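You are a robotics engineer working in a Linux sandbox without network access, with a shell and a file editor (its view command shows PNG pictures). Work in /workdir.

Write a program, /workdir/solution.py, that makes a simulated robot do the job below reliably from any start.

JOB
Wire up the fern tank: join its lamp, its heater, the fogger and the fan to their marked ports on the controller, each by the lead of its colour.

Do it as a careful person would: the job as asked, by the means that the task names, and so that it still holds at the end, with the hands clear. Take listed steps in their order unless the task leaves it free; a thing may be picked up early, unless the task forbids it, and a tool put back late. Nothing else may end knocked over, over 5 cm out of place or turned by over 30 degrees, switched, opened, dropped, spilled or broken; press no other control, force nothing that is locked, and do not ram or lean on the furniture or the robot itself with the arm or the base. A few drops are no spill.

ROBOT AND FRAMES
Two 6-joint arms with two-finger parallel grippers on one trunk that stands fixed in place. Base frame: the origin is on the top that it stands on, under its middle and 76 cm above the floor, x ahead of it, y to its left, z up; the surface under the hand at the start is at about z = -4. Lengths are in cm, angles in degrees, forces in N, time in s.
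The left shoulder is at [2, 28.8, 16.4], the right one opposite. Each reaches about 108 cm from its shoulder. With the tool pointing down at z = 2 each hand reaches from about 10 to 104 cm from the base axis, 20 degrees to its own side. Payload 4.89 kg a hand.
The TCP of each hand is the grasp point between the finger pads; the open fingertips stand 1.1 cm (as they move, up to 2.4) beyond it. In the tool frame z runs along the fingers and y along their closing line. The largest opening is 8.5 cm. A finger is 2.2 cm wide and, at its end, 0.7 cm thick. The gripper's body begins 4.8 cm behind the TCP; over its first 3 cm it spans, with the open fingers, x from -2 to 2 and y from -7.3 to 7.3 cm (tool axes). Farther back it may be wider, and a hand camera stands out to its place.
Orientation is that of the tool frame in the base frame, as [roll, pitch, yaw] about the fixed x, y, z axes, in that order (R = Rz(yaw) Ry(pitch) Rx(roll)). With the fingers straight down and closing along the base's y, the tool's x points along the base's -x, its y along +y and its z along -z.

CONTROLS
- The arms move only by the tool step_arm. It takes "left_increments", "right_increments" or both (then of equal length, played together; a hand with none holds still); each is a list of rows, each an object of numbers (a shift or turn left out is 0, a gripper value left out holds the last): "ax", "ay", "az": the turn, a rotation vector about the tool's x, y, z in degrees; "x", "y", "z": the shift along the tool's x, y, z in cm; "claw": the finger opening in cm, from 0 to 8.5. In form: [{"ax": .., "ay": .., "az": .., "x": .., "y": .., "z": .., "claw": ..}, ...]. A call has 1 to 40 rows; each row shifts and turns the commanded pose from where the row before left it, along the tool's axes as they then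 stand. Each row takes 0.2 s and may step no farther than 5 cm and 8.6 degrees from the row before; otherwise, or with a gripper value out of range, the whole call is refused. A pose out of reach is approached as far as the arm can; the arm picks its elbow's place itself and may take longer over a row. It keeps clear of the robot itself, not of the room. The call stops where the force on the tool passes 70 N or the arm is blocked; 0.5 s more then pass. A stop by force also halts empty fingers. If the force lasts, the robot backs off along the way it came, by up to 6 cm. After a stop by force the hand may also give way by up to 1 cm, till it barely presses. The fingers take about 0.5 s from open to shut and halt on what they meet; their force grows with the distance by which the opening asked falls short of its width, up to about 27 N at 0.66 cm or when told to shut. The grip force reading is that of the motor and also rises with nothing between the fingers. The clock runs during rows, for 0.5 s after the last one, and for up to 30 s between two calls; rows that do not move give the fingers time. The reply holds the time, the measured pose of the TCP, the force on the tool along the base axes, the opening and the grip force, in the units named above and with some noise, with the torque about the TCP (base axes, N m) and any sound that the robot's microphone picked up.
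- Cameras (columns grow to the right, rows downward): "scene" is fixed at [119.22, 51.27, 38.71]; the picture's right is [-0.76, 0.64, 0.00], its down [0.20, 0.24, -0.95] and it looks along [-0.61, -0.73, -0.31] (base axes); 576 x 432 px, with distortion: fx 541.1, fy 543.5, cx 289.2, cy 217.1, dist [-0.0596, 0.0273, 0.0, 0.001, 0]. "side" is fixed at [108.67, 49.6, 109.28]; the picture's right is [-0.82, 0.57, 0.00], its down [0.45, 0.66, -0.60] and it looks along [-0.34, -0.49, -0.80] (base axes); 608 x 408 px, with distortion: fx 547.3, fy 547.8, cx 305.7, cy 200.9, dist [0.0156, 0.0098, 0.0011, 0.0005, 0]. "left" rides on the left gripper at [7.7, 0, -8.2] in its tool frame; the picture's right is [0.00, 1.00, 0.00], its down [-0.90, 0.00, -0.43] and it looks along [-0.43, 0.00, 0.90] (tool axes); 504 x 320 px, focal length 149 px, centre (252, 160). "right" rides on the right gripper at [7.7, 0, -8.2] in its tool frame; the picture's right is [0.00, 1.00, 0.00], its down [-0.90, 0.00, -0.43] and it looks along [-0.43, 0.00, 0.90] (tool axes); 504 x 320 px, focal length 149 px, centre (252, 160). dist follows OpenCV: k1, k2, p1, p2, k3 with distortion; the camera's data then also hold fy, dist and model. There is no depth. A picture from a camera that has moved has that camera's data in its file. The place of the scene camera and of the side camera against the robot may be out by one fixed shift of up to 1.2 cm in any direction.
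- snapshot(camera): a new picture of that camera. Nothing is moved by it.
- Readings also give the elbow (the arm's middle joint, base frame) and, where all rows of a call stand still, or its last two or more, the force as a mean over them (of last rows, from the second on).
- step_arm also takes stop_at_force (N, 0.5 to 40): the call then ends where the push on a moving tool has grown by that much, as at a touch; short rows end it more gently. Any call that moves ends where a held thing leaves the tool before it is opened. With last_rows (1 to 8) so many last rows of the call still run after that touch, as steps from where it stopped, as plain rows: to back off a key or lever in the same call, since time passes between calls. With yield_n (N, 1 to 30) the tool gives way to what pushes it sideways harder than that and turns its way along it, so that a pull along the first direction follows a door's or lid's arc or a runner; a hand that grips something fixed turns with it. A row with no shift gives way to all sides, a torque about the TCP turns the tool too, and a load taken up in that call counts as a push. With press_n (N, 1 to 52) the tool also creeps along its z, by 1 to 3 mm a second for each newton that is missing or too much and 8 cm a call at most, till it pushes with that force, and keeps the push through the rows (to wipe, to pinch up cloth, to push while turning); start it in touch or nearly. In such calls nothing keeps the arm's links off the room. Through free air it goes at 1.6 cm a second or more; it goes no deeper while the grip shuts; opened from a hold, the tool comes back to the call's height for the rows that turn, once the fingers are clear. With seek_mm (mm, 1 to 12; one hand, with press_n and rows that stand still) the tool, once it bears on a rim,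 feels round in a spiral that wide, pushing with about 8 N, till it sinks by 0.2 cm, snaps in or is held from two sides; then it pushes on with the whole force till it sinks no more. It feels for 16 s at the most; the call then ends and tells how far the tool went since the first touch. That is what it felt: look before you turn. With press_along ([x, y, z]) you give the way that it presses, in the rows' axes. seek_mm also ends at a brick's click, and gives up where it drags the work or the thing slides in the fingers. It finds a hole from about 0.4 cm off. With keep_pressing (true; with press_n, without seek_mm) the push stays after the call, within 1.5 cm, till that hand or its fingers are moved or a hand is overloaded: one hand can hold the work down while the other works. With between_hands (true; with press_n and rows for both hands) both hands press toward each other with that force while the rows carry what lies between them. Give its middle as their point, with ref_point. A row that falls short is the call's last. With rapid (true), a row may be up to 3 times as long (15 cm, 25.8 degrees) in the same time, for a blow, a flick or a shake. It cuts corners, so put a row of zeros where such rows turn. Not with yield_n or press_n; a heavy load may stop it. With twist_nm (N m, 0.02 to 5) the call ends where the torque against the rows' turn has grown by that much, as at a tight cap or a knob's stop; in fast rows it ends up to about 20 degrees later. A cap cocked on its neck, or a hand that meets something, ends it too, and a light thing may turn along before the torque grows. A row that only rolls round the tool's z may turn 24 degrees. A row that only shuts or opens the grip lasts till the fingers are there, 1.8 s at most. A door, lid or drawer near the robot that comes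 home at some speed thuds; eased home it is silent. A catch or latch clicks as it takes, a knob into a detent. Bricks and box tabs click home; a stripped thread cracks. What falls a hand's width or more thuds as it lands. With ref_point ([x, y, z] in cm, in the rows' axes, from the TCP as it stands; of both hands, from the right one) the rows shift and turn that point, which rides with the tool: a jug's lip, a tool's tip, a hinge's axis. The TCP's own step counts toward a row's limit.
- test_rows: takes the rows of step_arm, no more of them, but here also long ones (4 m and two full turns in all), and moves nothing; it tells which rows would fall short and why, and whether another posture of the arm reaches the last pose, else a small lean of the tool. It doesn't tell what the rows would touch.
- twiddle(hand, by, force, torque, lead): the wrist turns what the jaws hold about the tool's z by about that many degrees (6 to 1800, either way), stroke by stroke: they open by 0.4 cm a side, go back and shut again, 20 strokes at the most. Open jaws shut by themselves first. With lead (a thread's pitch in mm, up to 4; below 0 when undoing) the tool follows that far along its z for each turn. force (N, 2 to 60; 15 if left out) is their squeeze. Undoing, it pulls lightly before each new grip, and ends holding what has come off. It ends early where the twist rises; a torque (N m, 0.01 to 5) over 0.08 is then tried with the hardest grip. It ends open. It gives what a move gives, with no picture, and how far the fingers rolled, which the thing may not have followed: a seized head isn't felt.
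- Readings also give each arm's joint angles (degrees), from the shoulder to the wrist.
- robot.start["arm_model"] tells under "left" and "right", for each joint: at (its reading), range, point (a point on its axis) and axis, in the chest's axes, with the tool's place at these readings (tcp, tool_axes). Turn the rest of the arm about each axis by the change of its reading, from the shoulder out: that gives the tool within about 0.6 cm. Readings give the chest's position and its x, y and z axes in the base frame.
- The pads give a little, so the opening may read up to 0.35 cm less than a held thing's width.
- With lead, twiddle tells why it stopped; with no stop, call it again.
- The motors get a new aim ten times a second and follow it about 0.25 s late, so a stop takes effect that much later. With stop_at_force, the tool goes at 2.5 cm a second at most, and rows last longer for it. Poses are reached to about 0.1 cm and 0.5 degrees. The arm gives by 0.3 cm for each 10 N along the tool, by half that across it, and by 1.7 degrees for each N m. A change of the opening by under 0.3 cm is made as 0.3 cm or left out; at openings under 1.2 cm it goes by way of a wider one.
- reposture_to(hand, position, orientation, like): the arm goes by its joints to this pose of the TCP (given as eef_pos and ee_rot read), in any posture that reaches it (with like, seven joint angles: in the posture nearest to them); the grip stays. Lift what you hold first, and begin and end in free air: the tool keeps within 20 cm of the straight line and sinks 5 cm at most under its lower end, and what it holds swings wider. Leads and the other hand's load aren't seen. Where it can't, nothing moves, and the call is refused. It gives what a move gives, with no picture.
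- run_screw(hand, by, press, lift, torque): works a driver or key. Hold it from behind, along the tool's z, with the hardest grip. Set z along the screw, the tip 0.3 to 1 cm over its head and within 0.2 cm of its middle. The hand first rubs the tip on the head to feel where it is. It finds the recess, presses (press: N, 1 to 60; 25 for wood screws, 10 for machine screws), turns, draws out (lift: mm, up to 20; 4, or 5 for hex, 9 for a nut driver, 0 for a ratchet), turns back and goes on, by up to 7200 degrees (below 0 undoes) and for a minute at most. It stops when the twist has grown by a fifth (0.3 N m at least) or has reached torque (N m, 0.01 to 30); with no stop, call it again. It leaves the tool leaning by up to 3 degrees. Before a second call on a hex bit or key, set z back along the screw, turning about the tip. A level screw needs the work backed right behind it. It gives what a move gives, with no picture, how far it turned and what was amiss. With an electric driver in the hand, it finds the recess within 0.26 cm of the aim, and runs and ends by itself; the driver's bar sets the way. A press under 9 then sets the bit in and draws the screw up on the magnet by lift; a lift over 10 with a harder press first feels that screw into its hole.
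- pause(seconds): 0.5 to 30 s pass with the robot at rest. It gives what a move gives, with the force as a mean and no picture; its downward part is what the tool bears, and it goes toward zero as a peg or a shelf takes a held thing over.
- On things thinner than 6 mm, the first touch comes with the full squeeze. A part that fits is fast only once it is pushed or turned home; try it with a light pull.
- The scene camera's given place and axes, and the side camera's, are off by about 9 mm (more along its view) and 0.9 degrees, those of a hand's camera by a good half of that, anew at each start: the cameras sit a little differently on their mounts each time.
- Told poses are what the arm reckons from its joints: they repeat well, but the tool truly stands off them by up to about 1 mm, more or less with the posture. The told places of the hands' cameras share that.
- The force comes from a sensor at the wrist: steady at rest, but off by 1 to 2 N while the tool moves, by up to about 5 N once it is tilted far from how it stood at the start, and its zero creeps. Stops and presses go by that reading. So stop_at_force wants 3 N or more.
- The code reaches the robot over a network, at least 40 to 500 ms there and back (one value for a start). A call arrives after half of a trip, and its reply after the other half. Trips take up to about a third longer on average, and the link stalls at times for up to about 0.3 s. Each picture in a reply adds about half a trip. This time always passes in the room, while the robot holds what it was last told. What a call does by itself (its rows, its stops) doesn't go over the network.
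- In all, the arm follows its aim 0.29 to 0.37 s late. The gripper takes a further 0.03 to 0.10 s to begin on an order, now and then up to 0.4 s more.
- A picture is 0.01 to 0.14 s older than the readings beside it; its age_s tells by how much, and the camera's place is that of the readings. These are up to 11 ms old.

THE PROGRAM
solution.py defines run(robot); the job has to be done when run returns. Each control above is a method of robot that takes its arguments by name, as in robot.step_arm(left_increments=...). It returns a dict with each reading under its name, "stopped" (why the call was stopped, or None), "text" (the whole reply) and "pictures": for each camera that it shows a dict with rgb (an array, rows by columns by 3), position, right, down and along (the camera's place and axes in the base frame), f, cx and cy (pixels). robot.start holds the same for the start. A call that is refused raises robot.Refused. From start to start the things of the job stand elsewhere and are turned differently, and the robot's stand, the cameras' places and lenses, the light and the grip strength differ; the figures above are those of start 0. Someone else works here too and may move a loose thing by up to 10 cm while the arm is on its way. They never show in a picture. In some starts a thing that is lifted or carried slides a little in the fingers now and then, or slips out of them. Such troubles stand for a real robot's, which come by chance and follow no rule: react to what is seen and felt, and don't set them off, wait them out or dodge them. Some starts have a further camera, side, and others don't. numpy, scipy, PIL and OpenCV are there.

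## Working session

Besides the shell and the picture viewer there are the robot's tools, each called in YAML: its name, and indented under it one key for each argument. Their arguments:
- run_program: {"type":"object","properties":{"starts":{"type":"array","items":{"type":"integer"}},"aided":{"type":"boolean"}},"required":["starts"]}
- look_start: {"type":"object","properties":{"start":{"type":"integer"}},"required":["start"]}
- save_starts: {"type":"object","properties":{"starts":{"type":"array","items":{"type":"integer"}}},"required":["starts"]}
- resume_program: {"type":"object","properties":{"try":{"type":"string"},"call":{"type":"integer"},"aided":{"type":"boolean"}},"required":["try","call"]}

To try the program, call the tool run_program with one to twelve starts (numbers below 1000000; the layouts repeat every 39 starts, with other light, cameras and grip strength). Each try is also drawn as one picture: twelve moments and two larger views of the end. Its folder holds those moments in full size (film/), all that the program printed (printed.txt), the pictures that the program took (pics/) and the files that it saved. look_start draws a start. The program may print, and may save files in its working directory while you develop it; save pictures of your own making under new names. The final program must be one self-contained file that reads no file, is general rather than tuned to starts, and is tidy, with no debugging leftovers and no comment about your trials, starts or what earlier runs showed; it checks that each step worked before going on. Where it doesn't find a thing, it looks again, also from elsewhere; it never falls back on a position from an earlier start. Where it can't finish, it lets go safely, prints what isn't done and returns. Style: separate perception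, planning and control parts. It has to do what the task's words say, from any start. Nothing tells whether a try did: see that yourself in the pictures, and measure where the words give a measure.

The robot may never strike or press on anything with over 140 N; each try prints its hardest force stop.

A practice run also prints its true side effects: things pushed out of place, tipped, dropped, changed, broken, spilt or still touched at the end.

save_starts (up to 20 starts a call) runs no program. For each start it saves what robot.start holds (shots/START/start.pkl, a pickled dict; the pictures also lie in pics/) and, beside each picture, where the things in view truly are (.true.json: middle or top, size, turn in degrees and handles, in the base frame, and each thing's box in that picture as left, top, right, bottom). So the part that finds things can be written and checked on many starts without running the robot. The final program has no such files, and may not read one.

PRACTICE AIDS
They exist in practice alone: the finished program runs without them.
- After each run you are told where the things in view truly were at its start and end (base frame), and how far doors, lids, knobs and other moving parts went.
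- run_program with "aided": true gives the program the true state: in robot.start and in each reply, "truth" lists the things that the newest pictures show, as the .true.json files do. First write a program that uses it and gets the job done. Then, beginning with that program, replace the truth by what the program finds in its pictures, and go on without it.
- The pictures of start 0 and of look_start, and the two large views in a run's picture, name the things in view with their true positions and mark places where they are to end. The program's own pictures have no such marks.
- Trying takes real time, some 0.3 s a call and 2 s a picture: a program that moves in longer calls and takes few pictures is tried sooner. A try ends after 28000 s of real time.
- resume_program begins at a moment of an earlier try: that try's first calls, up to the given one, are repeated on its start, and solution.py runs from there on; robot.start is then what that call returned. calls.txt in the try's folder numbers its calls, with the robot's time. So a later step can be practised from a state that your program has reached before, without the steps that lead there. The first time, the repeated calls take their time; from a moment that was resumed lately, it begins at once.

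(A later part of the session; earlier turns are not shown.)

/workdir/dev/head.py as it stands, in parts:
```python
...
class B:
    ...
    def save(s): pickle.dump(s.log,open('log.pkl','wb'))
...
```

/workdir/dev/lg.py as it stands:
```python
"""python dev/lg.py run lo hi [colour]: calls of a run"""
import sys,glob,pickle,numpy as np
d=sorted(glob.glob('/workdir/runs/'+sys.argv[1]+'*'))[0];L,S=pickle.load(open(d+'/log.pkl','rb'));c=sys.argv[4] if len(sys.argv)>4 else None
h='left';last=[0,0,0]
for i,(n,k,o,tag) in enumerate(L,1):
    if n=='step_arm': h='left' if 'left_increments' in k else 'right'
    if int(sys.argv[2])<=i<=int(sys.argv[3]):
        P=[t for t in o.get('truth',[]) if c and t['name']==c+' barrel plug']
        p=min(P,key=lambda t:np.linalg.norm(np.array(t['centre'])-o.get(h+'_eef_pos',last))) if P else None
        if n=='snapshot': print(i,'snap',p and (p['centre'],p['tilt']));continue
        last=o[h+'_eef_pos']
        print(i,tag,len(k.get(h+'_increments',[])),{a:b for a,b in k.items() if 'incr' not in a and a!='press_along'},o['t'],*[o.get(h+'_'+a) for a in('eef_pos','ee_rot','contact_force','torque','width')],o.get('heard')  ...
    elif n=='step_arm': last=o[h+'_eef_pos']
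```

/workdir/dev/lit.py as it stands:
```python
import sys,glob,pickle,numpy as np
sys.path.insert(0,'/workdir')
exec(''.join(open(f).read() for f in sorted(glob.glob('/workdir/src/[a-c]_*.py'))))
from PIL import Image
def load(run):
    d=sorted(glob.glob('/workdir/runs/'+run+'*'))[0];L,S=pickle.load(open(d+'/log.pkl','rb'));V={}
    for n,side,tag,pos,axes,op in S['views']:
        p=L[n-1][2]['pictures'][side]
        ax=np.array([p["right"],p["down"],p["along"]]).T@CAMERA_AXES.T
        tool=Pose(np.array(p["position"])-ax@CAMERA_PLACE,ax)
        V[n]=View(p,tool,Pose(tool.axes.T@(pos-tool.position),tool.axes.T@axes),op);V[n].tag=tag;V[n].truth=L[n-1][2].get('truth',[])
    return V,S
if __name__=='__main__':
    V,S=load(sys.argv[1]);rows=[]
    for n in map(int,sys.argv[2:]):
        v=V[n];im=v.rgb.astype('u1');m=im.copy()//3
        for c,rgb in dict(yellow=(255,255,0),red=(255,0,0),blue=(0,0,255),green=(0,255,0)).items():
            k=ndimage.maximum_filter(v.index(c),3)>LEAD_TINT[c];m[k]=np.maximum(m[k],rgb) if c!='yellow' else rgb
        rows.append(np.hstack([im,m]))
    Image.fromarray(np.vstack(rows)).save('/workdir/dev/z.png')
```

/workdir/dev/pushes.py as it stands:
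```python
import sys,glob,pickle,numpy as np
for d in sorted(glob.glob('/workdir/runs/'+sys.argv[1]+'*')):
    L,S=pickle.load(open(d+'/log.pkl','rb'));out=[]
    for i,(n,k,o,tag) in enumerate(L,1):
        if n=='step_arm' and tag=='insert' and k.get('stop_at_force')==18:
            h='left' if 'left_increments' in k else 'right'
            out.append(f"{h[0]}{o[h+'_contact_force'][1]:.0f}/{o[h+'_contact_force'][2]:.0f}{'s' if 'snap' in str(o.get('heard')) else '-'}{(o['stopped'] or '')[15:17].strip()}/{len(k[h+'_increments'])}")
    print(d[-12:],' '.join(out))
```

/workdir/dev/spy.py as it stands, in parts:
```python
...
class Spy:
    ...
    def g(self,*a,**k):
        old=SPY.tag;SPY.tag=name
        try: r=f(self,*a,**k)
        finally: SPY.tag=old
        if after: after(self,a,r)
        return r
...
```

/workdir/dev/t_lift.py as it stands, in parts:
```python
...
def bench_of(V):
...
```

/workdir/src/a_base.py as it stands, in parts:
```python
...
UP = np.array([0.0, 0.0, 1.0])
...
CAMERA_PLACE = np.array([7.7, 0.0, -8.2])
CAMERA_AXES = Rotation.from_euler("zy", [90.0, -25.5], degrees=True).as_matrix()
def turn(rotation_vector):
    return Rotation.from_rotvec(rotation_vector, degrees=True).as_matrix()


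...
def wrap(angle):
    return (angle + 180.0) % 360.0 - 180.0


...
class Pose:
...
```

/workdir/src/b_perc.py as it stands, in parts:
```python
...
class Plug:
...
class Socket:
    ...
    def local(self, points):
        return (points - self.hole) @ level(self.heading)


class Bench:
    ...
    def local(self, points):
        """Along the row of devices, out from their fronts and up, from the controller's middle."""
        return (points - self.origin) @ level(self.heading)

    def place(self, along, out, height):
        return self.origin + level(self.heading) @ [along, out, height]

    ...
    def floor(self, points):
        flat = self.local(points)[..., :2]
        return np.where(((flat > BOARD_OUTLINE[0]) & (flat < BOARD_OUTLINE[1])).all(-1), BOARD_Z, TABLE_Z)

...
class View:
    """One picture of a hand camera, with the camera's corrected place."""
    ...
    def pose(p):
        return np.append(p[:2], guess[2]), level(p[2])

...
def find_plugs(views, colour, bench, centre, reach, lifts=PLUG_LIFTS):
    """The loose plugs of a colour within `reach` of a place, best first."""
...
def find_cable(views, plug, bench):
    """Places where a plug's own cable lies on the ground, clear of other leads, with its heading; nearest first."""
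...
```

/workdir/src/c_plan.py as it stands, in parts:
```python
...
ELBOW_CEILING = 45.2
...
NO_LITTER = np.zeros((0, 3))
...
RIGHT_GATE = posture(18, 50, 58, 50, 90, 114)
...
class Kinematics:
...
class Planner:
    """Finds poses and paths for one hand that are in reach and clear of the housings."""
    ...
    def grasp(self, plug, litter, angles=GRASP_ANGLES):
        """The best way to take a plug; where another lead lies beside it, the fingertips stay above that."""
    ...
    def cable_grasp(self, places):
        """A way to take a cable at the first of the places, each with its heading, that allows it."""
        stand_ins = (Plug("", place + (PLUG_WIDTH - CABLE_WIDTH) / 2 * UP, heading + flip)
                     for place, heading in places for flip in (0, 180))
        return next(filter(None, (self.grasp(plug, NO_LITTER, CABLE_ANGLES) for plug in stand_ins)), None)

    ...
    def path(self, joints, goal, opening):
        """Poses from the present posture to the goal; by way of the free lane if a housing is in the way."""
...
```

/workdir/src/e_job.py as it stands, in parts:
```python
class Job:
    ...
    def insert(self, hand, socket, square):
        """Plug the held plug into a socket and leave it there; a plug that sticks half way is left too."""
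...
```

```bash
cd /workdir; cat runs/057_start1021/notes.txt | head -20; python dev/lg.py 057_start1021 55 72 red; python dev/lg.py 057_start1021 84 104 yellow; python dev/pushes.py 057; python dev/pushes.py 055
```

```text
#19 25s sighted left 8.1,-0.6,-8.5 -0.1,0.0,-0.2 ports 0.0,0.2,-0.0
#44 81s sighted right 7.7,0.0,-8.7 0.3,-0.3,-0.3 ports 0.0,0.1,0.1
#48 86s found red 20.2,14.4 0 sc 0.73 ('-0.2,-0.1,0.1', 90)
#54 99s held True -0.1,-0.0,2.6 1.27 -0.2,-0.0,0.0,1.5
#72 138s in heater ('-1.3,-0.0,-0.2', 92)
#76 142s found yellow 20.2,7.4 0 sc 0.63 ('-0.1,0.1,0.1', 90)
#82 156s held True -0.0,-0.0,2.7 1.31 -0.1,-0.0,0.0,-0.1
#100 195s in lamp ('-1.7,0.0,-0.2', 89)
#108 214s found yellow -18.8,9.4 -159 sc 0.68 ('0.1,0.1,0.1', 90)
#114 227s held False 0.1,0.0,2.8 1.31 0.1,-0.0,0.0,-0.0
#122 239s laid -16.7,7.0,-2.2
#126 244s found yellow -16.8,7.0 -161 sc 0.71 ('0.1,0.1,0.1', 89)
#131 256s held True -0.0,-0.0,2.4 1.31 0.1,-0.0,0.0,-0.1
#139 271s in controller's lamp port ('-1.2,0.0,0.0', 90)
#143 276s found red -25.3,14.5 -172 sc 0.76 ('0.1,0.1,0.1', 90)
#149 289s held True -0.1,0.0,2.4 1.31 0.0,0.0,-0.0,-0.2
#157 304s in controller's heater port ('-1.2,0.0,-0.0', 92)
#161 310s found green -36.0,10.8 -180 sc 0.84 ('0.0,0.1,0.1', 90)
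#167 323s held True -0.1,-0.0,2.5 1.31 0.0,-0.0,-0.1,-0.2
#177 344s laid -42.0,13.0,-2.3
55 aim 16 {} 103.6 [95.27, -15.03, 6.73] [151.4, 27.3, 76.8] [-0.4, -0.1, 0.9] [0.16, 0.01, 0.04] 1.31    ([96.1, -16.3, 4.7], 93)
56 snap ([96.1, -16.3, 4.7], 93)
57 aim 6 {} 105.8 [88.85, -15.06, 4.72] [168.6, 29.8, 84.5] [-0.7, -0.3, 0.3] [0.12, -0.1, 0.09] 1.31    ([89.1, -16.3, 2.6], 93)
58 snap ([89.1, -16.3, 2.6], 93)
59 insert 8 {} 108.4 [93.11, -16.86, 1.91] [157.3, 28.1, 79.8] [-0.1, 0.5, 0.5] [0.05, 0.01, 0.02] 1.31    ([93.8, -18.1, -0.2], 92)
60 insert 18 {'stop_at_force': 18.0} 111.4 [93.09, -17.93, 1.93] [157.5, 27.5, 80.2] [0.5, 1.5, -0.4] [0.17, -0.04, 0.1] 1.31   stopped in row 12 (right hand): the force on the tool changed by as much as was asked; the ([93.7, -19.2, -0.2], 92)
61 insert 10 {'ref_point': [-2.0052277062846677, 0.0, 3.747268260599206], 'press_n': 20.0} 114.1 [92.92, -18.2, 2.29] [158.1, 21.5, 82.7] [1.9, 18.6, 0.9] [0.54, -0.02, 0.26] 1.31    ([93.6, -19.2, 0.1], 86)
62 insert 10 {'ref_point': [-2.0052277062846677, 0.0, 3.747268260599206], 'press_n': 20.0} 116.9 [93.15, -17.77, 1.57] [155.9, 32.7, 77.8] [2.7, 20.7, -0.3] [0.53, -0.12, 0.39] 1.31    ([93.8, -19.2, -0.4], 97)
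63 insert 10 {'ref_point': [-2.0052277062846677, 0.0, 3.747268260599206], 'press_n': 20.0} 119.7 [92.69, -18.01, 1.82] [157.0, 29.3, 85.9] [0.9, 19.9, 1.1] [0.56, -0.05, 0.35] 1.27    ([93.5, -19.2, -0.2], 94)
64 insert 10 {'ref_point': [-2.0052277062846677, 0.0, 3.747268260599206], 'press_n': 20.0} 122.4 [93.43, -18.04, 2.08] [158.3, 25.1, 74.9] [1.6, 20.8, -0.2] [0.5, -0.18, 0.28] 1.31    ([93.9, -19.2, -0.1], 89)
65 insert 10 {'ref_point': [-2.0052277062846677, 0.0, 3.747268260599206], 'press_n': 20.0} 125.4 [93.06, -18.03, 1.98] [157.5, 27.0, 80.3] [3.0, 20.0, 0.3] [0.69, -0.02, 0.33] 1.27    ([93.7, -19.3, -0.1], 91)
66 insert 1 {} 126.3 [93.08, -18.0, 1.94] [157.4, 27.7, 79.9] [0.9, 8.9, 0.9] [0.39, -0.05, 0.2] 1.27    ([93.7, -19.3, -0.2], 92)
67 insert 1 {} 127.3 [93.1, -18.0, 1.93] [157.5, 27.7, 79.8] [-0.2, 7.1, 0.1] [0.39, -0.02, 0.15] 1.27    ([93.7, -19.3, -0.2], 92)
68 insert 8 {'stop_at_force': 8.0} 129.6 [93.2, -16.57, 3.26] [157.2, 28.7, 79.1] [-0.5, -1.3, -0.2] [0.19, -0.09, 0.1] 1.27    ([93.8, -17.9, 1.2], 93)
69 insert 4 {} 131.2 [93.11, -16.87, 1.51] [157.0, 28.2, 79.0] [-0.1, -0.7, 0.8] [0.2, 0.02, 0.07] 1.27    ([93.7, -18.2, -0.6], 92)
70 insert 18 {'stop_at_force': 18.0} 134.7 [93.22, -18.9, 1.59] [156.6, 28.3, 79.4] [1.6, -7.3, 1.9] [0.05, -0.05, 0.09] 1.31 snap  stopped in row 14 (right hand): the force on the tool changed by as much as was asked; the ([93.9, -20.2, -0.5], 93)
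71 insert 1 {} 136.3 [93.23, -18.91, 1.6] [156.7, 28.1, 79.5] [-0.3, -0.5, 0.9] [0.19, -0.02, 0.06] 2.39    ([93.9, -20.2, -0.5], 92)
72 insert 6 {} 138.3 [93.03, -16.06, 5.24] [157.7, 28.2, 79.1] [-0.4, -0.9, 0.9] [0.22, -0.03, 0.09] 2.39    ([93.9, -20.2, -0.5], 92)
84 aim 16 {} 162.9 [94.71, -15.22, 20.73] [146.6, 25.9, 74.6] [-0.3, -1.3, 0.3] [0.26, -0.01, 0.12] 1.31    ([95.7, -16.5, 18.8], 91)
85 snap ([95.7, -16.5, 18.8], 91)
86 aim 6 {} 165.0 [88.37, -15.28, 18.42] [162.4, 28.7, 81.8] [-0.5, 0.2, 0.5] [0.06, -0.07, 0.06] 1.31    ([88.9, -16.6, 16.3], 91)
87 snap ([88.9, -16.6, 16.3], 91)
88 insert 8 {} 167.7 [92.86, -16.89, 15.74] [152.0, 27.4, 76.7] [-0.3, -0.5, 1.0] [0.2, 0.02, 0.07] 1.31    ([93.7, -18.2, 13.7], 91)
89 insert 18 {'stop_at_force': 18.0} 170.7 [92.91, -17.9, 15.7] [152.2, 26.7, 77.2] [0.6, 3.4, 0.5] [0.41, 0.13, 0.07] 1.31   stopped in row 12 (right hand): the force on the tool changed by as much as was asked; the ([93.7, -19.2, 13.7], 90)
90 insert 8 {'ref_point': [-1.951752056956421, 0.0, 3.796342765357765]} 173.0 [92.77, -18.12, 16.04] [153.4, 21.8, 80.1] [-0.2, 4.4, -1.4] [0.23, -0.01, 0.07] 1.31    ([93.7, -19.2, 13.9], 85)
91 insert 13 {'stop_at_force': 18.0} 175.8 [92.83, -18.91, 16.01] [153.2, 21.2, 80.5] [1.3, 4.6, -0.1] [0.35, 0.01, 0.15] 1.31   stopped in row 11 (right hand): the force on the tool changed by as much as was asked; the ([93.7, -20.0, 13.8], 84)
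92 insert 8 {'ref_point': [-1.951752056956421, 0.0, 3.796342765357765]} 178.2 [93.13, -18.3, 15.25] [150.3, 32.0, 73.8] [2.8, 5.9, -0.7] [0.34, 0.0, 0.21] 1.31    ([93.9, -19.8, 13.3], 95)
93 insert 10 {'stop_at_force': 18.0} 180.7 [93.05, -18.63, 15.54] [150.0, 31.1, 74.6] [0.8, 4.7, -1.7] [0.35, -0.08, 0.22] 1.31   stopped in row 9 (right hand): the force on the tool changed by as much as was asked; the  ([93.9, -20.1, 13.6], 94)
94 insert 8 {'ref_point': [-1.951752056956421, 0.0, 3.796342765357765]} 183.1 [92.61, -18.93, 15.77] [151.4, 28.3, 83.2] [1.8, 4.7, -1.0] [0.36, 0.05, 0.08] 1.31    ([93.6, -20.2, 13.7], 91)
95 insert 8 {'stop_at_force': 18.0} 185.7 [92.59, -19.45, 16.17] [151.3, 27.4, 83.8] [0.7, 4.6, -1.1] [0.3, 0.04, 0.07] 1.31   stopped in row 8 (right hand): the force on the tool changed by as much as was asked; the  ([93.6, -20.7, 14.1], 90)
96 insert 8 {'ref_point': [-1.951752056956421, 0.0, 3.796342765357765]} 188.1 [93.25, -19.4, 16.44] [153.2, 22.6, 73.9] [0.3, 4.6, -2.2] [0.27, -0.06, 0.12] 1.31    ([94.0, -20.6, 14.3], 85)
97 insert 6 {'stop_at_force': 18.0} 190.1 [93.19, -20.28, 16.58] [152.9, 22.4, 74.2] [3.4, 9.7, 2.8] [0.39, -0.1, 0.29] 1.31 snap   ([94.0, -21.5, 14.4], 85)
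98 insert 1 {} 191.1 [93.19, -20.27, 16.58] [152.8, 22.5, 74.0] [2.2, 6.9, 3.1] [0.31, -0.07, 0.25] 1.31    ([94.0, -21.5, 14.4], 85)
99 insert 1 {} 193.2 [93.12, -19.92, 16.37] [153.3, 21.9, 74.9] [-0.7, 4.3, -1.5] [0.24, 0.03, 0.14] 2.39    ([93.9, -20.6, 13.9], 87)
100 insert 5 {} 195.0 [93.08, -17.09, 19.15] [151.5, 28.0, 75.4] [-0.3, -1.1, 0.6] [0.23, -0.03, 0.09] 2.39    ([93.9, -19.8, 13.4], 89)
101 park 5 {} 196.8 [88.8, -11.51, 20.02] [157.2, 28.0, 79.4] [0.4, -0.3, 0.7] [0.15, 0.04, 0.01] 2.39    ([93.9, -19.8, 13.4], 89)
102 park 16 {} 200.8 [92.0, 0.04, 23.71] [132.7, -18.0, 91.7] [2.5, -1.0, 2.3] [0.09, 0.47, 0.17] 2.39    ([93.9, -19.8, 13.4], 89)
103 park 17 {} 205.0 [101.63, -35.27, 23.66] [132.4, -18.4, 70.3] [1.3, -1.1, 2.7] [0.19, 0.43, 0.1] 2.39    ([93.9, -19.8, 13.4], 89)
104  18 {} 209.3 [48.04, 9.91, 21.89] [180.0, 10.0, 90.1] [0.6, 0.7, 1.2] [-0.04, 0.11, -0.03] 1.99    ([58.0, -12.5, -2.3], 90)
57_start1021 r2/-0-12/18 r-7/2s14/18 r3/0-12/18 r5/-0-11/13 r5/-2-9/10 r5/-1-8/8 r10/3s/6 l2/2s16/17 l2/0s15/18 l1/0s15/18 l1/0s15/17 l2/-1s15/17 l2/-0s14/18
055_start640 r-7/-1s13/18 r4/-2s17/18 l2/0s15/17 l2/0s15/18 l1/1s14/17 l2/-0s15/18 l2/0s15/18 l2/1s13/18
055_start641 r4/-1s16/18 r5/-3s17/18 l2/0s16/17 l1/-2s16/18 l1/-2s15/17 l2/-1s14/17 l1/-1s18/18 l1/-0s15/18
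055_start642 r2/-1s17/17 r5/-4s18/18 l1/-2s16/17 l-2/-2s15/17 l-2/-1s15/18 l1/-1s15/18 l0/-1s15/18 l-3/-1s16/18
055_start643 r-5/-1s14/17 r-1/-2s16/18 l2/-2s16/18 l3/-2s15/17 l2/-2s15/17 l3/-1s14/17 l3/-1s14/17 l2/-2s15/18
055_start644 r-0/2s17/18 r3/1s16/17 l2/-1s15/17 l3/-1s14/17 l3/-1s15/17 l2/-0s14/17 l1/-1s15/17 l1/-1s15/18
055_start645 r2/-0s16/17 r4/1s17/18 l3/-1-11/18 l-7/-2s11/17 l2/-2s14/17 l-1/-1-11/17 l-0/-2-13/17 l3/-2s13/17
055_start646 r0/-1s16/17 r4/-2s17/18 l1/-1s15/18 l0/-1s15/18 l1/-2s15/17 l2/-1s15/17 l-0/-2s13/18 l-0/-1s13/17
055_start647 r1/-0s16/18 r5/-2s16/18 l2/-1s15/18 l2/-1s15/17 l2/-1s15/18 l-7/-0s13/18 l2/-0s14/18 l2/0s14/17
055_start648 r2/-1s17/17 r6/-0s17/17 l-6/-1s12/17 l1/-2s14/17 l1/-2s14/18 l2/-1s15/17 l1/-2s17/17 l2/-2s14/17
055_start649 r2/0s16/18 r3/3s16/18 l1/-3-12/18 l2/-2s15/17 l2/-0s15/17 l1/-1s15/17 l1/-1s14/17 l1/-1s14/17
055_start650 r2/-1s16/18 r5/-2s17/18 l0/0s15/18 l0/-0s14/17 l1/-0s15/18 l1/-1s14/17 l1/-0s14/17 l1/-1s14/17
055_start651 r2/-2s15/17 r5/-4s16/17 l2/1s15/18 l1/1s15/18 l3/-0s14/18 l0/-2-13/18 l3/0s14/17 l0/1s15/18
```

```bash
cd /workdir; cat dev/t_aim.py; cat dev/lg.py; ls runs | sed 's/_.*//' | uniq -c | tail -20; du -sh runs
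```

```text
import sys,glob,pickle,numpy as np
np.set_printoptions(precision=2,suppress=True,linewidth=170)
R={}
for pat in sys.argv[1:]:
  for d in sorted(glob.glob('/workdir/runs/'+pat+'*')):
    try: L,S=pickle.load(open(d+'/log.pkl','rb'))
    except Exception: continue
    for i in range(1,len(L)-6):
        n,k,o,tag=L[i]
        if tag=='insert' and k.get('stop_at_force')==18 and L[i-2][3]=='aim':
            h='left' if 'left_increments' in k else 'right';pre=L[i-1][2];P=np.array(pre[h+'_eef_pos'])
            near=lambda T,p:min([t for t in T if 'barrel' in t['name']],key=lambda t:np.linalg.norm(np.array(t['centre'])-p))
            a=near(pre['truth'],P+[0,-1,-2])
            j=i
            while L[j][3]=='insert': j+=1
            b=near(L[j-1][2]['truth'],np.array(a['centre'])+[0,-2,0])
            if a['name']!=b['name']: continue
            c=np.array(a['centre']);e=c-b['centre'];pit=a['tilt']-90
            key=('lamp' if c[2]>8 else 'heater' if h=='right' else 'left')+' '+a['name'][:3]
            R.setdefault(key,[]).append((e[0],e[1],e[2],pit,e[2]+2.25*np.radians(pit),'snap' in str(o.get('heard')),d[-12:]))
for key,v in sorted(R.items()):
    A=np.array([x[:6] for x in v],float);print(key,len(A),'mean',A.mean(0),'sd',A.std(0)[:5],'tipz',np.percentile(A[:,4],[0,10,90,100]))
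    for x in v:
        if not x[5]: print('    no snap',np.array(x[:5]),x[6])
"""python dev/lg.py run lo hi [colour]: calls of a run"""
import sys,glob,pickle,numpy as np
d=sorted(glob.glob('/workdir/runs/'+sys.argv[1]+'*'))[0];L,S=pickle.load(open(d+'/log.pkl','rb'));c=sys.argv[4] if len(sys.argv)>4 else None
h='left';last=[0,0,0]
for i,(n,k,o,tag) in enumerate(L,1):
    if n=='step_arm': h='left' if 'left_increments' in k else 'right'
    if int(sys.argv[2])<=i<=int(sys.argv[3]):
        P=[t for t in o.get('truth',[]) if c and t['name']==c+' barrel plug']
        p=min(P,key=lambda t:np.linalg.norm(np.array(t['centre'])-o.get(h+'_eef_pos',last))) if P else None
        if n=='snapshot': print(i,'snap',p and (p['centre'],p['tilt']));continue
        last=o[h+'_eef_pos']
        print(i,tag,len(k.get(h+'_increments',[])),{a:b for a,b in k.items() if 'incr' not in a and a!='press_along'},o['t'],*[o.get(h+'_'+a) for a in('eef_pos','ee_rot','contact_force','torque','width')],o.get('heard') or '',o.get(f'the {h} tool went since the first touch',''),(o['stopped'] or '')[:90],p and (p['centre'],p['tilt']))
    elif n=='step_arm': last=o[h+'_eef_pos']
      2 033
      2 034
      4 035
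      4 036
      6 037
      4 038
      6 039
      1 040
      3 041
      6 042
     12 043
     12 044
     12 045
      1 051
      1 052
      4 053
      8 054
     12 055
     12 056
      1 057
9.2G	runs
```

```bash
cd /workdir; cat > dev/t_stall.py <<'EOF'
import sys,glob,pickle,numpy as np
np.set_printoptions(precision=2,suppress=True,linewidth=170)
for pat in sys.argv[1:]:
  for d in sorted(glob.glob('/workdir/runs/'+pat+'*')):
    try: L,S=pickle.load(open(d+'/log.pkl','rb'))
    except Exception: continue
    for i in range(1,len(L)-6):
        n,k,o,tag=L[i]
        if tag=='insert' and k.get('stop_at_force')==18 and L[i-2][3]=='aim' and 'snap' not in str(o.get('heard')):
            h='left' if 'left_increments' in k else 'right';pre=L[i-1][2];P=np.array(pre[h+'_eef_pos'])
            if not pre.get('truth'): continue
            near=lambda T,p:min([t for t in T if 'barrel' in t['name']],key=lambda t:np.linalg.norm(np.array(t['centre'])-p))
            a=near(pre['truth'],P+[0,-1,-2])
            j=i;seq=''
            while j<len(L) and L[j][3]=='insert':
                kk,oo=L[j][1:3];seq+=('P' if kk.get('stop_at_force')==18 else 'R' if 'press_n' in kk else 'r' if 'ref_point' in kk else 'D' if kk.get('stop_at_force')==8 else '.')+('*' if 'snap' in str(oo.get('heard')) else '');j+=1
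            b=near(L[j-1][2]['truth'],np.array(a['centre'])+[0,-2,0]);m=near(o['truth'],np.array(a['centre'])+[0,-1,0])
            c=np.array(a['centre']);e=c-b['centre'];pit=a['tilt']-90
            print(d[-12:],i+1,h[0],a['name'][:3],f"z{c[2]:.0f} err x{e[0]:.1f} tipz{e[2]+2.25*np.radians(pit):.2f} pit{pit} row",(o['stopped'] or '')[15:17],f"adv {np.linalg.norm(np.array(o[h+'_eef_pos'])-P):.2f} short {m['centre'][1]-b['centre'][1]:.1f} F",o[h+'_contact_force'],seq)
EOF
python dev/t_stall.py 04 05; python dev/t_aim.py 055 | grep -v "no snap"
```

```text
/040_start28 81 r yel z13 err x-0.3 tipz-2.44 pit4 row  adv 2.60 short -4.2 F [3.1, 16.5, 1.3] P...P..
/040_start28 291 l gre z0 err x0.1 tipz-2.66 pit1 row 13 adv 1.64 short -3.6 F [2.7, -2.1, -3.4] PR..
/041_start10 57 r red z-0 err x-0.2 tipz0.14 pit1 row 13 adv 1.37 short 0.6 F [0.1, -0.1, -0.4] PRRRR*....
/041_start10 85 r yel z14 err x0.1 tipz0.30 pit0 row 18 adv 2.55 short 0.2 F [3.5, 3.2, -3.5] P...P*..
/041_start10 149 l red z0 err x0.4 tipz0.10 pit0 row 14 adv 1.64 short 0.5 F [2.8, -2.7, -2.1] PRRR*...
/041_start10 192 l gre z0 err x-0.5 tipz0.00 pit0 row 11 adv 1.13 short 0.1 F [0.1, 1.3, -1.7] PRRRRR.D.PRRRRR...
/041_start10 265 l blu z0 err x0.8 tipz0.10 pit0 row 14 adv 1.83 short 0.5 F [-1.3, -0.6, -0.3] PRRR*...
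/041_start10 288 l gre z0 err x-0.5 tipz0.14 pit1 row 13 adv 1.73 short 0.6 F [-0.4, -0.3, -0.6] PRRRR*...
/041_start28 61 r red z-0 err x0.1 tipz0.30 pit0 row 15 adv 1.75 short 0.4 F [-1.1, 1.0, -0.3] PRR*....
/041_start28 85 r yel z14 err x0.2 tipz0.30 pit0 row  adv 2.66 short -0.5 F [2.0, 14.9, 0.2] P....PP..D.P.....PP....
/041_start28 165 l red z1 err x0.5 tipz0.42 pit3 row 13 adv 1.52 short 0.5 F [0.4, 0.9, -4.0] PRRR*...
/041_start28 208 l gre z1 err x-0.6 tipz0.34 pit1 row 12 adv 1.32 short 0.2 F [0.1, -0.3, -1.5] PRRRRR.D.PRRRRR...
/041_start28 570 r yel z14 err x-0.2 tipz-3.55 pit-14 row 17 adv 1.98 short -3.8 F [3.2, 5.7, -1.4] PPD.
/041_start28 604 r yel z14 err x0.2 tipz13.71 pit-15 row  adv 3.00 short -0.8 F [2.0, 12.8, 12.5] P.....P..D.
/041_start28 727 l blu z0 err x0.5 tipz0.14 pit1 row 13 adv 1.46 short 0.5 F [0.8, 0.9, -0.4] PRRR*...
/041_start28 750 l gre z0 err x-0.1 tipz0.30 pit0 row 13 adv 1.66 short 0.4 F [1.5, 0.6, -0.5] PRR*...
/041_start28 874 r yel z14 err x-0.2 tipz-2.73 pit-11 row  adv 2.89 short -5.5 F [1.9, 13.2, 10.0] P.....PP..D.
/041_start28 911 r yel z14 err x-0.5 tipz-2.65 pit-9 row  adv 2.81 short -5.3 F [3.8, 15.1, 10.0] P.....PP..D.
s/041_start3 61 r red z-1 err x0.2 tipz-0.26 pit1 row 13 adv 1.42 short 0.4 F [-0.3, 1.7, 1.7] PR*....
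s/041_start3 169 l red z0 err x-0.5 tipz0.00 pit0 row 12 adv 1.48 short 0.4 F [-2.3, -1.4, 1.2] PRRRR*...
s/041_start3 213 l gre z0 err x-3.7 tipz0.14 pit1 row 11 adv 1.14 short 0.9 F [0.4, 2.6, 0.2] PRRRRR.D.PRRRRR..D.PRRRRR.D.PRRRRR.D.PRRRRR.D.
s/041_start3 282 l gre z0 err x0.1 tipz-0.10 pit0 row 10 adv 1.17 short 0.7 F [-3.3, 0.5, 2.3] PR*...
s/041_start3 373 l blu z-0 err x-0.3 tipz0.16 pit4 row 11 adv 1.23 short 0.6 F [-0.5, -0.6, 0.2] PRRRRR*...
s/041_start3 398 l gre z0 err x0.3 tipz0.00 pit0 row 11 adv 1.34 short 0.5 F [-0.8, 1.2, 1.3] PRRR*...
042_start106 141 l red z0 err x0.2 tipz0.20 pit5 row 13 adv 1.67 short 0.3 F [0.2, -2.4, -2.3] PR*...
044_start139 119 l red z0 err x0.1 tipz0.47 pit7 row 10 adv 0.97 short 0.9 F [-1.4, 1.6, 0.3] PRRRRR*...
045_start147 85 r yel z13 err x0.2 tipz0.30 pit5 row 16 adv 1.71 short -0.3 F [-2.2, 6.8, -4.6] PPD.PP..
052_start147 84 r yel z14 err x0.2 tipz0.14 pit1 row 16 adv 2.16 short -0.3 F [-0.3, 6.9, -3.0] P...PrP*.....
053_start455 83 r yel z14 err x-0.1 tipz0.30 pit0 row 12 adv 1.07 short 0.7 F [0.5, 4.0, -1.9] PrPrPrPrP*....
054_start441 81 r yel z13 err x0.1 tipz-0.18 pit3 row 14 adv 1.58 short 0.2 F [1.8, 3.2, -2.0] PrP*..
054_start480 276 l gre z-0 err x-0.1 tipz-0.06 pit1 row 6  adv 0.78 short 1.0 F [-0.6, 1.7, 1.2] PRR*...
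054_start494 278 l gre z-0 err x-0.1 tipz0.00 pit0 row 7  adv 1.00 short 0.9 F [0.0, 0.5, 3.1] PRR*....
054_start576 124 r yel z13 err x0.0 tipz13.53 pit-7 row 17 adv 2.40 short 0.0 F [1.1, 5.3, -1.3] P...PD.
054_start607 98 r red z-0 err x0.2 tipz0.00 pit0 row 8  adv 1.01 short 0.9 F [-2.7, 2.0, 1.1] PRR*....
054_start624 264 l blu z0 err x0.0 tipz-0.47 pit-7 row 11 adv 1.22 short 1.1 F [-0.2, 1.4, 0.3] PRRRRR..D.PRRRRR..D.PRR*...
054_start624 329 l gre z0 err x0.1 tipz0.37 pit7 row 10 adv 1.04 short 1.2 F [1.3, -0.4, 1.2] PRRRRR.D.PR*...
055_start645 97 l yel z0 err x0.1 tipz-0.12 pit2 row 11 adv 1.48 short 0.4 F [-0.7, 2.6, -1.4] PR*...
055_start645 193 l blu z0 err x0.1 tipz-0.20 pit0 row 11 adv 1.22 short 0.5 F [-1.7, -0.7, -0.7] PR*...
055_start645 213 l blu z0 err x-0.1 tipz0.00 pit0 row 13 adv 1.63 short 0.6 F [0.3, -0.4, -2.0] PRRRR*...
055_start649 101 l yel z0 err x0.2 tipz0.27 pit7 row 12 adv 1.44 short 0.5 F [0.2, 0.8, -2.6] PR*...
055_start651 218 l blu z0 err x-0.1 tipz0.24 pit6 row 13 adv 1.56 short 0.4 F [4.2, 0.2, -2.2] PR*...
57_start1021 60 r red z-0 err x-0.1 tipz0.38 pit2 row 12 adv 1.07 short 1.0 F [0.5, 1.5, -0.4] PRRRRR..D.P*..
57_start1021 89 r yel z14 err x-0.2 tipz0.34 pit1 row 12 adv 1.01 short 0.6 F [0.6, 3.4, 0.5] PrPrPrPrP*...
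heater red 12 mean [0.08 1.87 0.08 0.75 0.11 1.  ] sd [0.07 0.08 0.08 2.13 0.13] tipz [-0.04  0.    0.2   0.47]
lamp yel 12 mean [0.03 1.87 0.12 0.33 0.14 1.  ] sd [0.07 0.08 0.08 0.75 0.09] tipz [-0.1   0.1   0.24  0.24]
left blu 24 mean [0.04 1.95 0.05 0.62 0.07 0.88] sd [0.1  0.23 0.09 1.44 0.11] tipz [-0.2  -0.04  0.21  0.24]
left gre 24 mean [0.02 1.88 0.06 0.42 0.08 1.  ] sd [0.1  0.13 0.07 0.76 0.08] tipz [-0.1   0.    0.19  0.24]
left red 12 mean [0.02 1.88 0.03 0.42 0.05 1.  ] sd [0.07 0.16 0.06 0.95 0.08] tipz [-0.14  0.    0.14  0.14]
left yel 12 mean [0.01 1.92 0.01 0.17 0.01 0.83] sd [0.1  0.11 0.08 2.3  0.1 ] tipz [-0.12 -0.08  0.1   0.27]
```

```bash
cd /workdir; ls runs/056_start1021/pics/*right.png | sed 's/.*\///' | tr '\n' ' '; python - <<'EOF'
import glob
from PIL import Image,ImageDraw
F=sorted(glob.glob('/workdir/runs/056_start1021/pics/*right.png'))[16:40]
print([f[-13:-10] for f in F])
w,h=504,320;cols=4;k=0.75
M=Image.new('RGB',(int(w*k)*cols,int(h*k)*((len(F)+cols-1)//cols)))
for n,f in enumerate(F):
    i=Image.open(f).convert('RGB').resize((int(w*k),int(h*k)),Image.BICUBIC);ImageDraw.Draw(i).text((3,3),f[-13:-10],fill='white',stroke_width=1,stroke_fill='black');M.paste(i,((n%cols)*int(w*k),(n//cols)*int(h*k)))
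M.save('/workdir/dev/z.png')
EOF
```

```text
000_right.png 044_right.png 046_right.png 048_right.png 051_right.png 053_right.png 056_right.png 058_right.png 061_right.png 065_right.png 072_right.png 074_right.png 094_right.png 097_right.png 100_right.png 103_right.png 105_right.png 112_right.png 115_right.png 135_right.png 137_right.png 144_right.png 146_right.png 150_right.png 157_right.png 159_right.png 173_right.png 176_right.png 178_right.png 180_right.png 182_right.png 184_right.png 187_right.png 189_right.png 191_right.png 193_right.png 388_right.png 390_right.png 392_right.png 395_right.png 403_right.png 405_right.png 408_right.png 414_right.png 416_right.png 422_right.png 424_right.png 426_right.png 429_right.png 436_right.png 438_right.png 495_right.png 497_right.png 499_right.png 501_right.png 504_right.png 508_right.png 511_right.png 517_right.png 519_right.png 521_right.png 523_right.png 525_right.png 527_right.png 529_right.png 531_right.png 534_right.png 536_right.png ['105', '112', '115', '135', '137', '144', '146', '150', '157', '159', '173', '176', '178', '180', '182', '184', '187', '189', '191', '193', '388', '390', '392', '395']
```

View /workdir/dev/z.png

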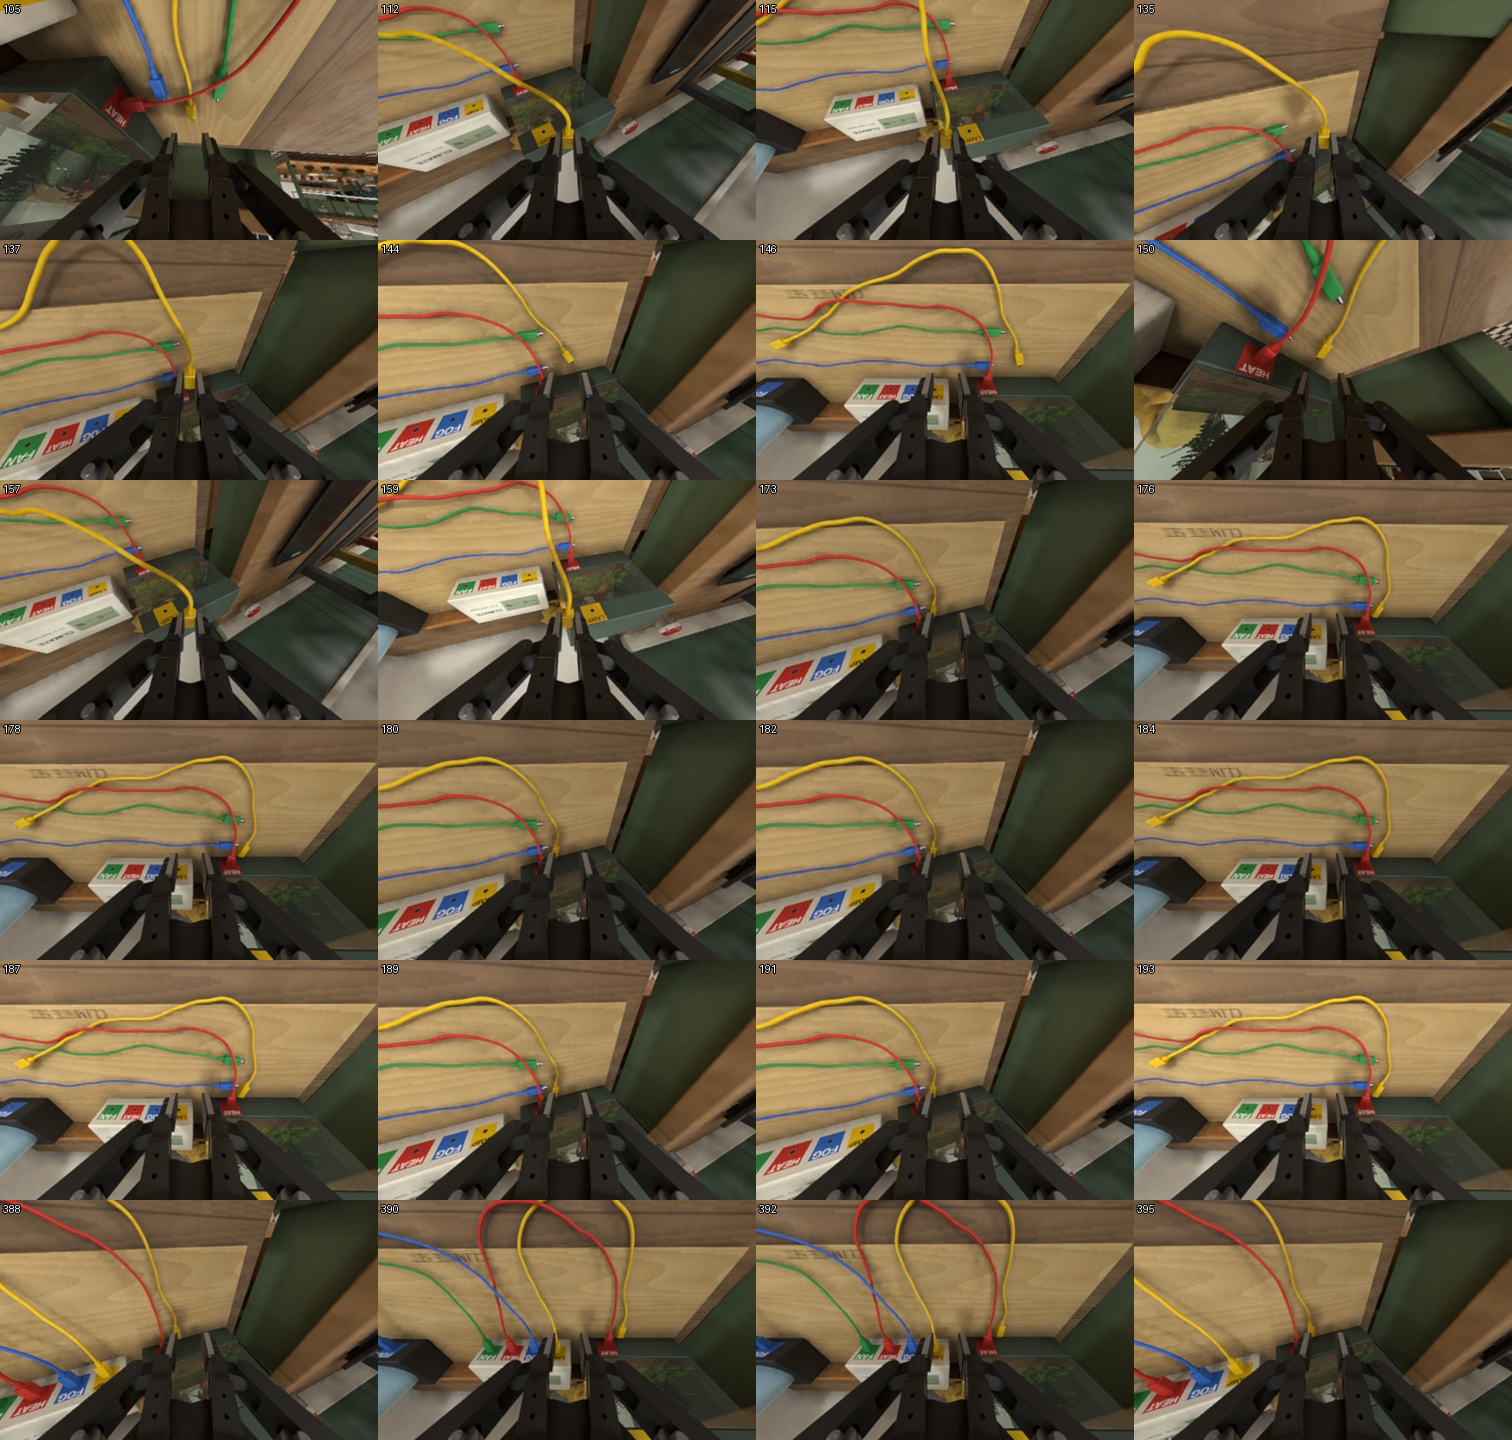

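```bash
cd /workdir; cat dev/t_lift3.py | head -50; cat dev/fault.py; cat runs/056_start1021/pics/176_right.json; sed -n 126,150p runs/056_start1021/calls.txt | tr '\n' ';'
```

```text
import sys,glob,pickle,time
sys.path.insert(0,'/workdir/dev')
from t_lift import *
def go(run):
    out=[]
    V,S=load(run);B=bench_of(V)
    N=[n for n in sorted(V) if V[n].tag=='find'];k=0;cnt=0
    while k+1<len(N):
        a,b=N[k:k+2]
        if b-a>3: k+=1;continue
        k+=2;views=[V[a],V[b]];c=(V[a].tool.position+V[b].tool.position)/2
        for col in DEVICES:
            T=[np.array(t['centre']) for t in V[b].truth if t['name']==col+' barrel plug'];cnt+=1
            for p in find_plugs(views,col,B,c,20):
                d=min([np.linalg.norm(t-p.middle) for t in T],default=99)
                if p.lift or .9<d<8: out.append(f'{run} {b} {col} lift {p.lift} sc {p.score:.2f} d {d:.1f} {B.local(p.middle)}')
    return out+[f'{run}: {cnt}']
if __name__=='__main__':
    R=[r for pat in sys.argv[1:] for r in sorted(x.split('/')[-1] for x in glob.glob('/workdir/runs/'+pat+'*'))]
    with Pool(2) as p: res=p.map(go,R,1)
    for r in res: print('\n'.join(r[:8]+r[8:][-1:]))

# ---- fault injection (development only) ----
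_run2=run
def run(robot):
    rng=np.random.default_rng(int(abs(robot.start['left_eef_pos'][0]*100+robot.start['right_eef_pos'][1]*1000))+SEED)
    step=Hand.step
    def step2(h,rows,**k):
        if h.holds_plug and not k and len(rows)>3 and 'x' in rows[0] and rng.random()<P_DROP:
            step(h,rows[:rng.integers(2,len(rows)+1)]);print(f' DROP #{len(SPY.log)}',SPY.tag,h.colour,_f(h.planner.bench.local(h.pose.position)))
            held,h.held=h.held,None;step(h,[{'claw':2.2}]);step(h,[{'claw':0.}]);h.held=held
            return 'the held thing left the tool'
        return step(h,rows,**k)
    Hand.step=step2
    pick=Job.pick
    def pick2(j,h,plug,views):
        if rng.random()<P_MOVE:
            d=rng.uniform(-7,7,3)*[1,.3,0];plug.middle=plug.middle+d;print(' FAKE MOVE',plug.colour,_f(d))
        r=pick(j,h,plug,views)
        if rng.random()<P_SLIDE:
            d=rng.normal(0,[.35,0,.3,6]);h.held=Pose(h.held.points(d[:3]),h.held.axes@turn([0,d[3],0]));print(' FAKE SLIDE',plug.colour,_f(d))
        return r
    Job.pick=pick2
    global blend_fits
    bf=blend_fits
    def bf2(a,b):
        p=bf(a,b)
        if rng.random()<P_LEAD: p.middle=p.middle+.85*level(p.heading)[:,0];print(f' FAKE LEAD #{len(SPY.log)}',p.colour)
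        return p
    blend_fits=bf2
    con=Job.aim;done=set()
    def con2(j,h,s):
        if s.name in DEV and s.name not in done:
            done.add(s.name);j.bench.move_device(s,s.hole+level(j.bench.heading)@[*DEV[s.name][:2],0],s.heading+DEV[s.name][2]);print(' FAKE DEVICE',s.name)
        return con(j,h,s)
    Job.aim=con2
    _run2(robot)
{"position": [85.55, -3.44, 14.53], "right": [0.9999, 0.0157, -0.0026], "down": [0.014, -0.7953, 0.606], "along": [0.0074, -0.606, -0.7954], "f": 148.7, "cx": 252.0, "cy": 160.0, "age_s": 0.038}126 241.4 s step_arm;127 241.6 s snapshot;128 243.6 s step_arm;129 243.7 s snapshot;130 246.5 s step_arm;131 250.7 s step_arm;132 251.6 s step_arm;133 253.9 s step_arm;134 255.1 s step_arm;135 256.2 s step_arm;136 258.0 s step_arm;137 261.2 s step_arm;138 263.0 s step_arm;139 264.1 s step_arm;140 266.0 s step_arm;141 268.5 s step_arm;142 268.6 s snapshot;143 270.6 s step_arm;144 270.7 s snapshot;145 274.2 s step_arm;146 274.3 s snapshot;147 276.4 s step_arm;148 276.5 s snapshot;149 280.1 s step_arm;150 280.2 s snapshot;
```

```bash
cd /workdir; sed -n 1,40p dev/t_lift.py; cat > dev/t_cab.py <<'EOF'
import sys,json,pickle
sys.path.insert(0,'/workdir/dev')
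from t_lift import *
from PIL import Image
V,S=load('057_start1021');B=bench_of(V)
L=pickle.load(open('/workdir/runs/057_start1021/log.pkl','rb'))[0]
mount=Pose(np.array([7.7,0,-8.7]),CAMERA_AXES@turn([.3,-.3,-.3]))
def view(n):
    p=json.load(open(f'/workdir/runs/056_start1021/pics/{n}_right.json'));p['rgb']=np.array(Image.open(f'/workdir/runs/056_start1021/pics/{n}_right.png').convert('RGB'))
    axes=np.array([p['right'],p['down'],p['along']]).T@CAMERA_AXES.T
    return View(p,Pose(np.array(p['position'])-axes@CAMERA_PLACE,axes),mount,2.4)
start=pickle.load(open('/workdir/shots/0/start.pkl','rb'))
K=Kinematics(start['arm_model']['right'],np.array(start['chest position']),ELBOW_CEILING)
B.inlets['red'].filled=True
P=Planner(K,B,np.array(L[44][2]['right_joint angles']) if 'right_joint angles' in L[44][2] else RIGHT_GATE)
for a,b in((173,176),(178,180),(388,390),(495,497),(519,521),(534,536)):
    views=[view(a),view(b)]
    pl=find_plugs(views,'yellow',B,B.place(14,9,0),20);print(a,[(B.local(p.middle).round(1),round(wrap(p.heading-B.heading)),p.lift) for p in pl])
    if not pl: continue
    c=find_cable(views,pl[0],B);print('   cable',[(B.local(p).round(1),round(wrap(h-B.heading))) for p,h in c]);g=P.cable_grasp(c);print('   grasp',g and B.local(g.pose.position))
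EOF
python dev/t_cab.py
```

```text
import sys,glob,pickle
sys.path.insert(0,'/workdir/dev')
from lit import *
from multiprocessing import Pool
np.set_printoptions(precision=1,suppress=True)
def bench_of(V):
    T={}
    for n in sorted(V):
        for t in V[n].truth: T.setdefault(t['name'],t)
    def at(n,a,z): t=T[n];R=level(t['yaw']-180);return np.append((np.array(t['centre'])+R@[a,5,0])[:2],z)
    H={c:[at('controller',a,.4)] for c,a in zip(('green','red','blue','yellow'),(-6.75,-2.25,2.25,6.75))}
    if 'fogger' not in T: T['fogger']=dict(centre=at('controller',-28,0)-[0,5,0],yaw=180)
    if 'airing fan' not in T: T['airing fan']=dict(centre=at('controller',-40.5,0)-[0,5,0],yaw=180)
    H['red'].append(at('fern tank',-5.5,-.4));H['yellow'].append(at('fern tank',-5.5,13));H['blue'].append(at('fogger',0,0.));H['green'].append(at('airing fan',0,0.))
    return Bench({c:[Socket(c,h,-90.) for h in v] for c,v in H.items()})
def go(run):
    out=[]
    try: V,S=load(run);B=bench_of(V)
    except Exception as e: return [f'{run} {e!r}']
    N=[n for n in sorted(V) if V[n].tag=='find']
    k=0
    while k+1<len(N):
        a,b=N[k:k+2]
        if b-a>3: k+=1;continue
        k+=2;views=[V[a],V[b]];c=(V[a].tool.position+V[b].tool.position)/2
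        for col in DEVICES:
            T=[t for t in V[b].truth if t['name']==col+' barrel plug' and np.abs(np.array(t['centre'])-c)[:2].max()<20]
            F=[(l,p) for l in (0,.8,1.6,2.4) for p in find_plugs(views,col,B,c,20,l)]
            out.append((run,b,col,[(np.array(t['centre']),t['tilt'],B.local(np.array(t['centre']))) for t in T],[(l,p.middle,p.score,B.local(p.middle)) for l,p in F]))
    return out
if __name__=='__main__':
    R=[r for pat in sys.argv[1:] for r in sorted(x.split('/')[-1] for x in glob.glob('/workdir/runs/'+pat+'*'))]
    with Pool(2) as p: res=sum(p.map(go,R,1),[])
    pickle.dump(res,open('/workdir/dev/lift.pkl','wb'))
    print(len(res),[r for r in res if isinstance(r,str)])
173 [(array([18.4,  4.6,  0. ]), -97, 2.4)]
   cable []
   grasp None
178 [(array([19. ,  3.8, -0.7]), -99, 1.6)]
   cable []
   grasp None
388 [(array([19.1,  3.8, -0.7]), -87, 1.6)]
   cable [(array([20.5,  4.5, -2.8]), 100), (array([17.8, 15.8, -2.8]), 107), (array([17.5, 17.3, -3.1]), 95), (array([17. , 19.4, -3.8]), 117)]
   grasp [17.3 14.6 -0.3]
495 [(array([20.7,  4.7, -2.3]), -129, 0.0)]
   cable [(array([23.6,  7.4, -2.8]), 63), (array([24.3,  9.4, -2.8]), 82), (array([24.8, 11.5, -2.8]), 79), (array([25.4, 13.5, -2.8]), 68), (array([26.1, 15.4, -2.8]), 74), (array([26.6, 17.2, -3.1]), 57), (array([26.5, 19.5, -3.8]), 118)]
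   grasp None
519 [(array([21.6,  3.2, -2.3]), -122, 0.0)]
   cable [(array([25.4, 10.2, -2.8]), 88), (array([25.9, 12.2, -2.8]), 70), (array([26.6, 14.1, -2.8]), 74), (array([26.8, 16.2, -2.8]), 95), (array([27.3, 18.3, -3.7]), 115)]
   grasp None
534 [(array([21.5,  3.1, -2.3]), -125, 0.0)]
   cable [(array([24.9,  8. , -2.8]), 86), (array([25.2, 10.1, -2.8]), 85), (array([25.8, 12.1, -2.8]), 70), (array([26.5, 14. , -2.8]), 76), (array([26.8, 16. , -2.8]), 98), (array([27. , 18.1, -3.6]), 94)]
   grasp None
```

```bash
cd /workdir; cat >> dev/t_cab.py <<'EOF'
print(B.origin,B.heading,P.seed)
for along in (20,22,24,26,28,30):
  row=[]
  for out in (6,9,12,15,18,22,26):
    place=B.place(along,out,0);place[2]=B.floor(place)+.2
    r=''
    for h in (90,45,0,135):
        g=P.cable_grasp([(place,B.heading+h)]);r+='Y' if g else '-'
    r+=' '
    for h in (90,45,0,135):
        g=next(filter(None,(P.grasp(Plug('',place+.45*UP,B.heading+h+f),NO_LITTER,list(itertools.product((0,25,-25,50,-50),(10,-10,20,-20),(30,10,45)))) for f in (0,180))),None);r+='Y' if g else '-'
    row.append(r)
  print(along,' | '.join(row))
EOF
python dev/t_cab.py | tail -7
```

```text
[ 76.9 -21.7   0. ] 0.7887080463009387 [ 14.6  60.6   0.   36.9  94.4 101.8 104.2]
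20 Y-YY YYYY | YYYY YYYY | YYYY YYYY | YYYY YYYY | YYYY YYYY | YYYY YYYY | YYYY YYYY
22 Y-YY YYYY | YYYY YYYY | -YYY YYYY | YYYY YYYY | YYYY YYYY | -YYY YYYY | -YYY YYYY
24 Y--Y YYYY | -YYY YYYY | -YYY YYYY | -YYY YYYY | ---- YYYY | -YYY YYYY | ---- -YYY
26 ---- ---- | ---- YYY- | ---Y YYYY | ---- -YYY | ---- --YY | ---- ---- | ---- ----
28 ---- ---- | ---- ---- | ---- ---- | ---- ---- | ---- ---- | ---- ---- | ---- ----
30 ---- ---- | ---- ---- | ---- ---- | ---- ---- | ---- ---- | ---- ---- | ---- ----
```

```bash
cd /workdir; grep -H MOVED runs/04[1-5]*/printed.txt runs/05*/printed.txt | cut -c6-120 | head -50
```

```text
044_start139/printed.txt: MOVED #224 insert fogger 0.0,-1.1,0.0,-1.0
045_start137/printed.txt: MOVED #216 insert fogger 0.0,-1.0,0.0,-1.0
052_start147/printed.txt: MOVED #28 drag_clear controller 1.4,6.9,0.0,-340.0
```

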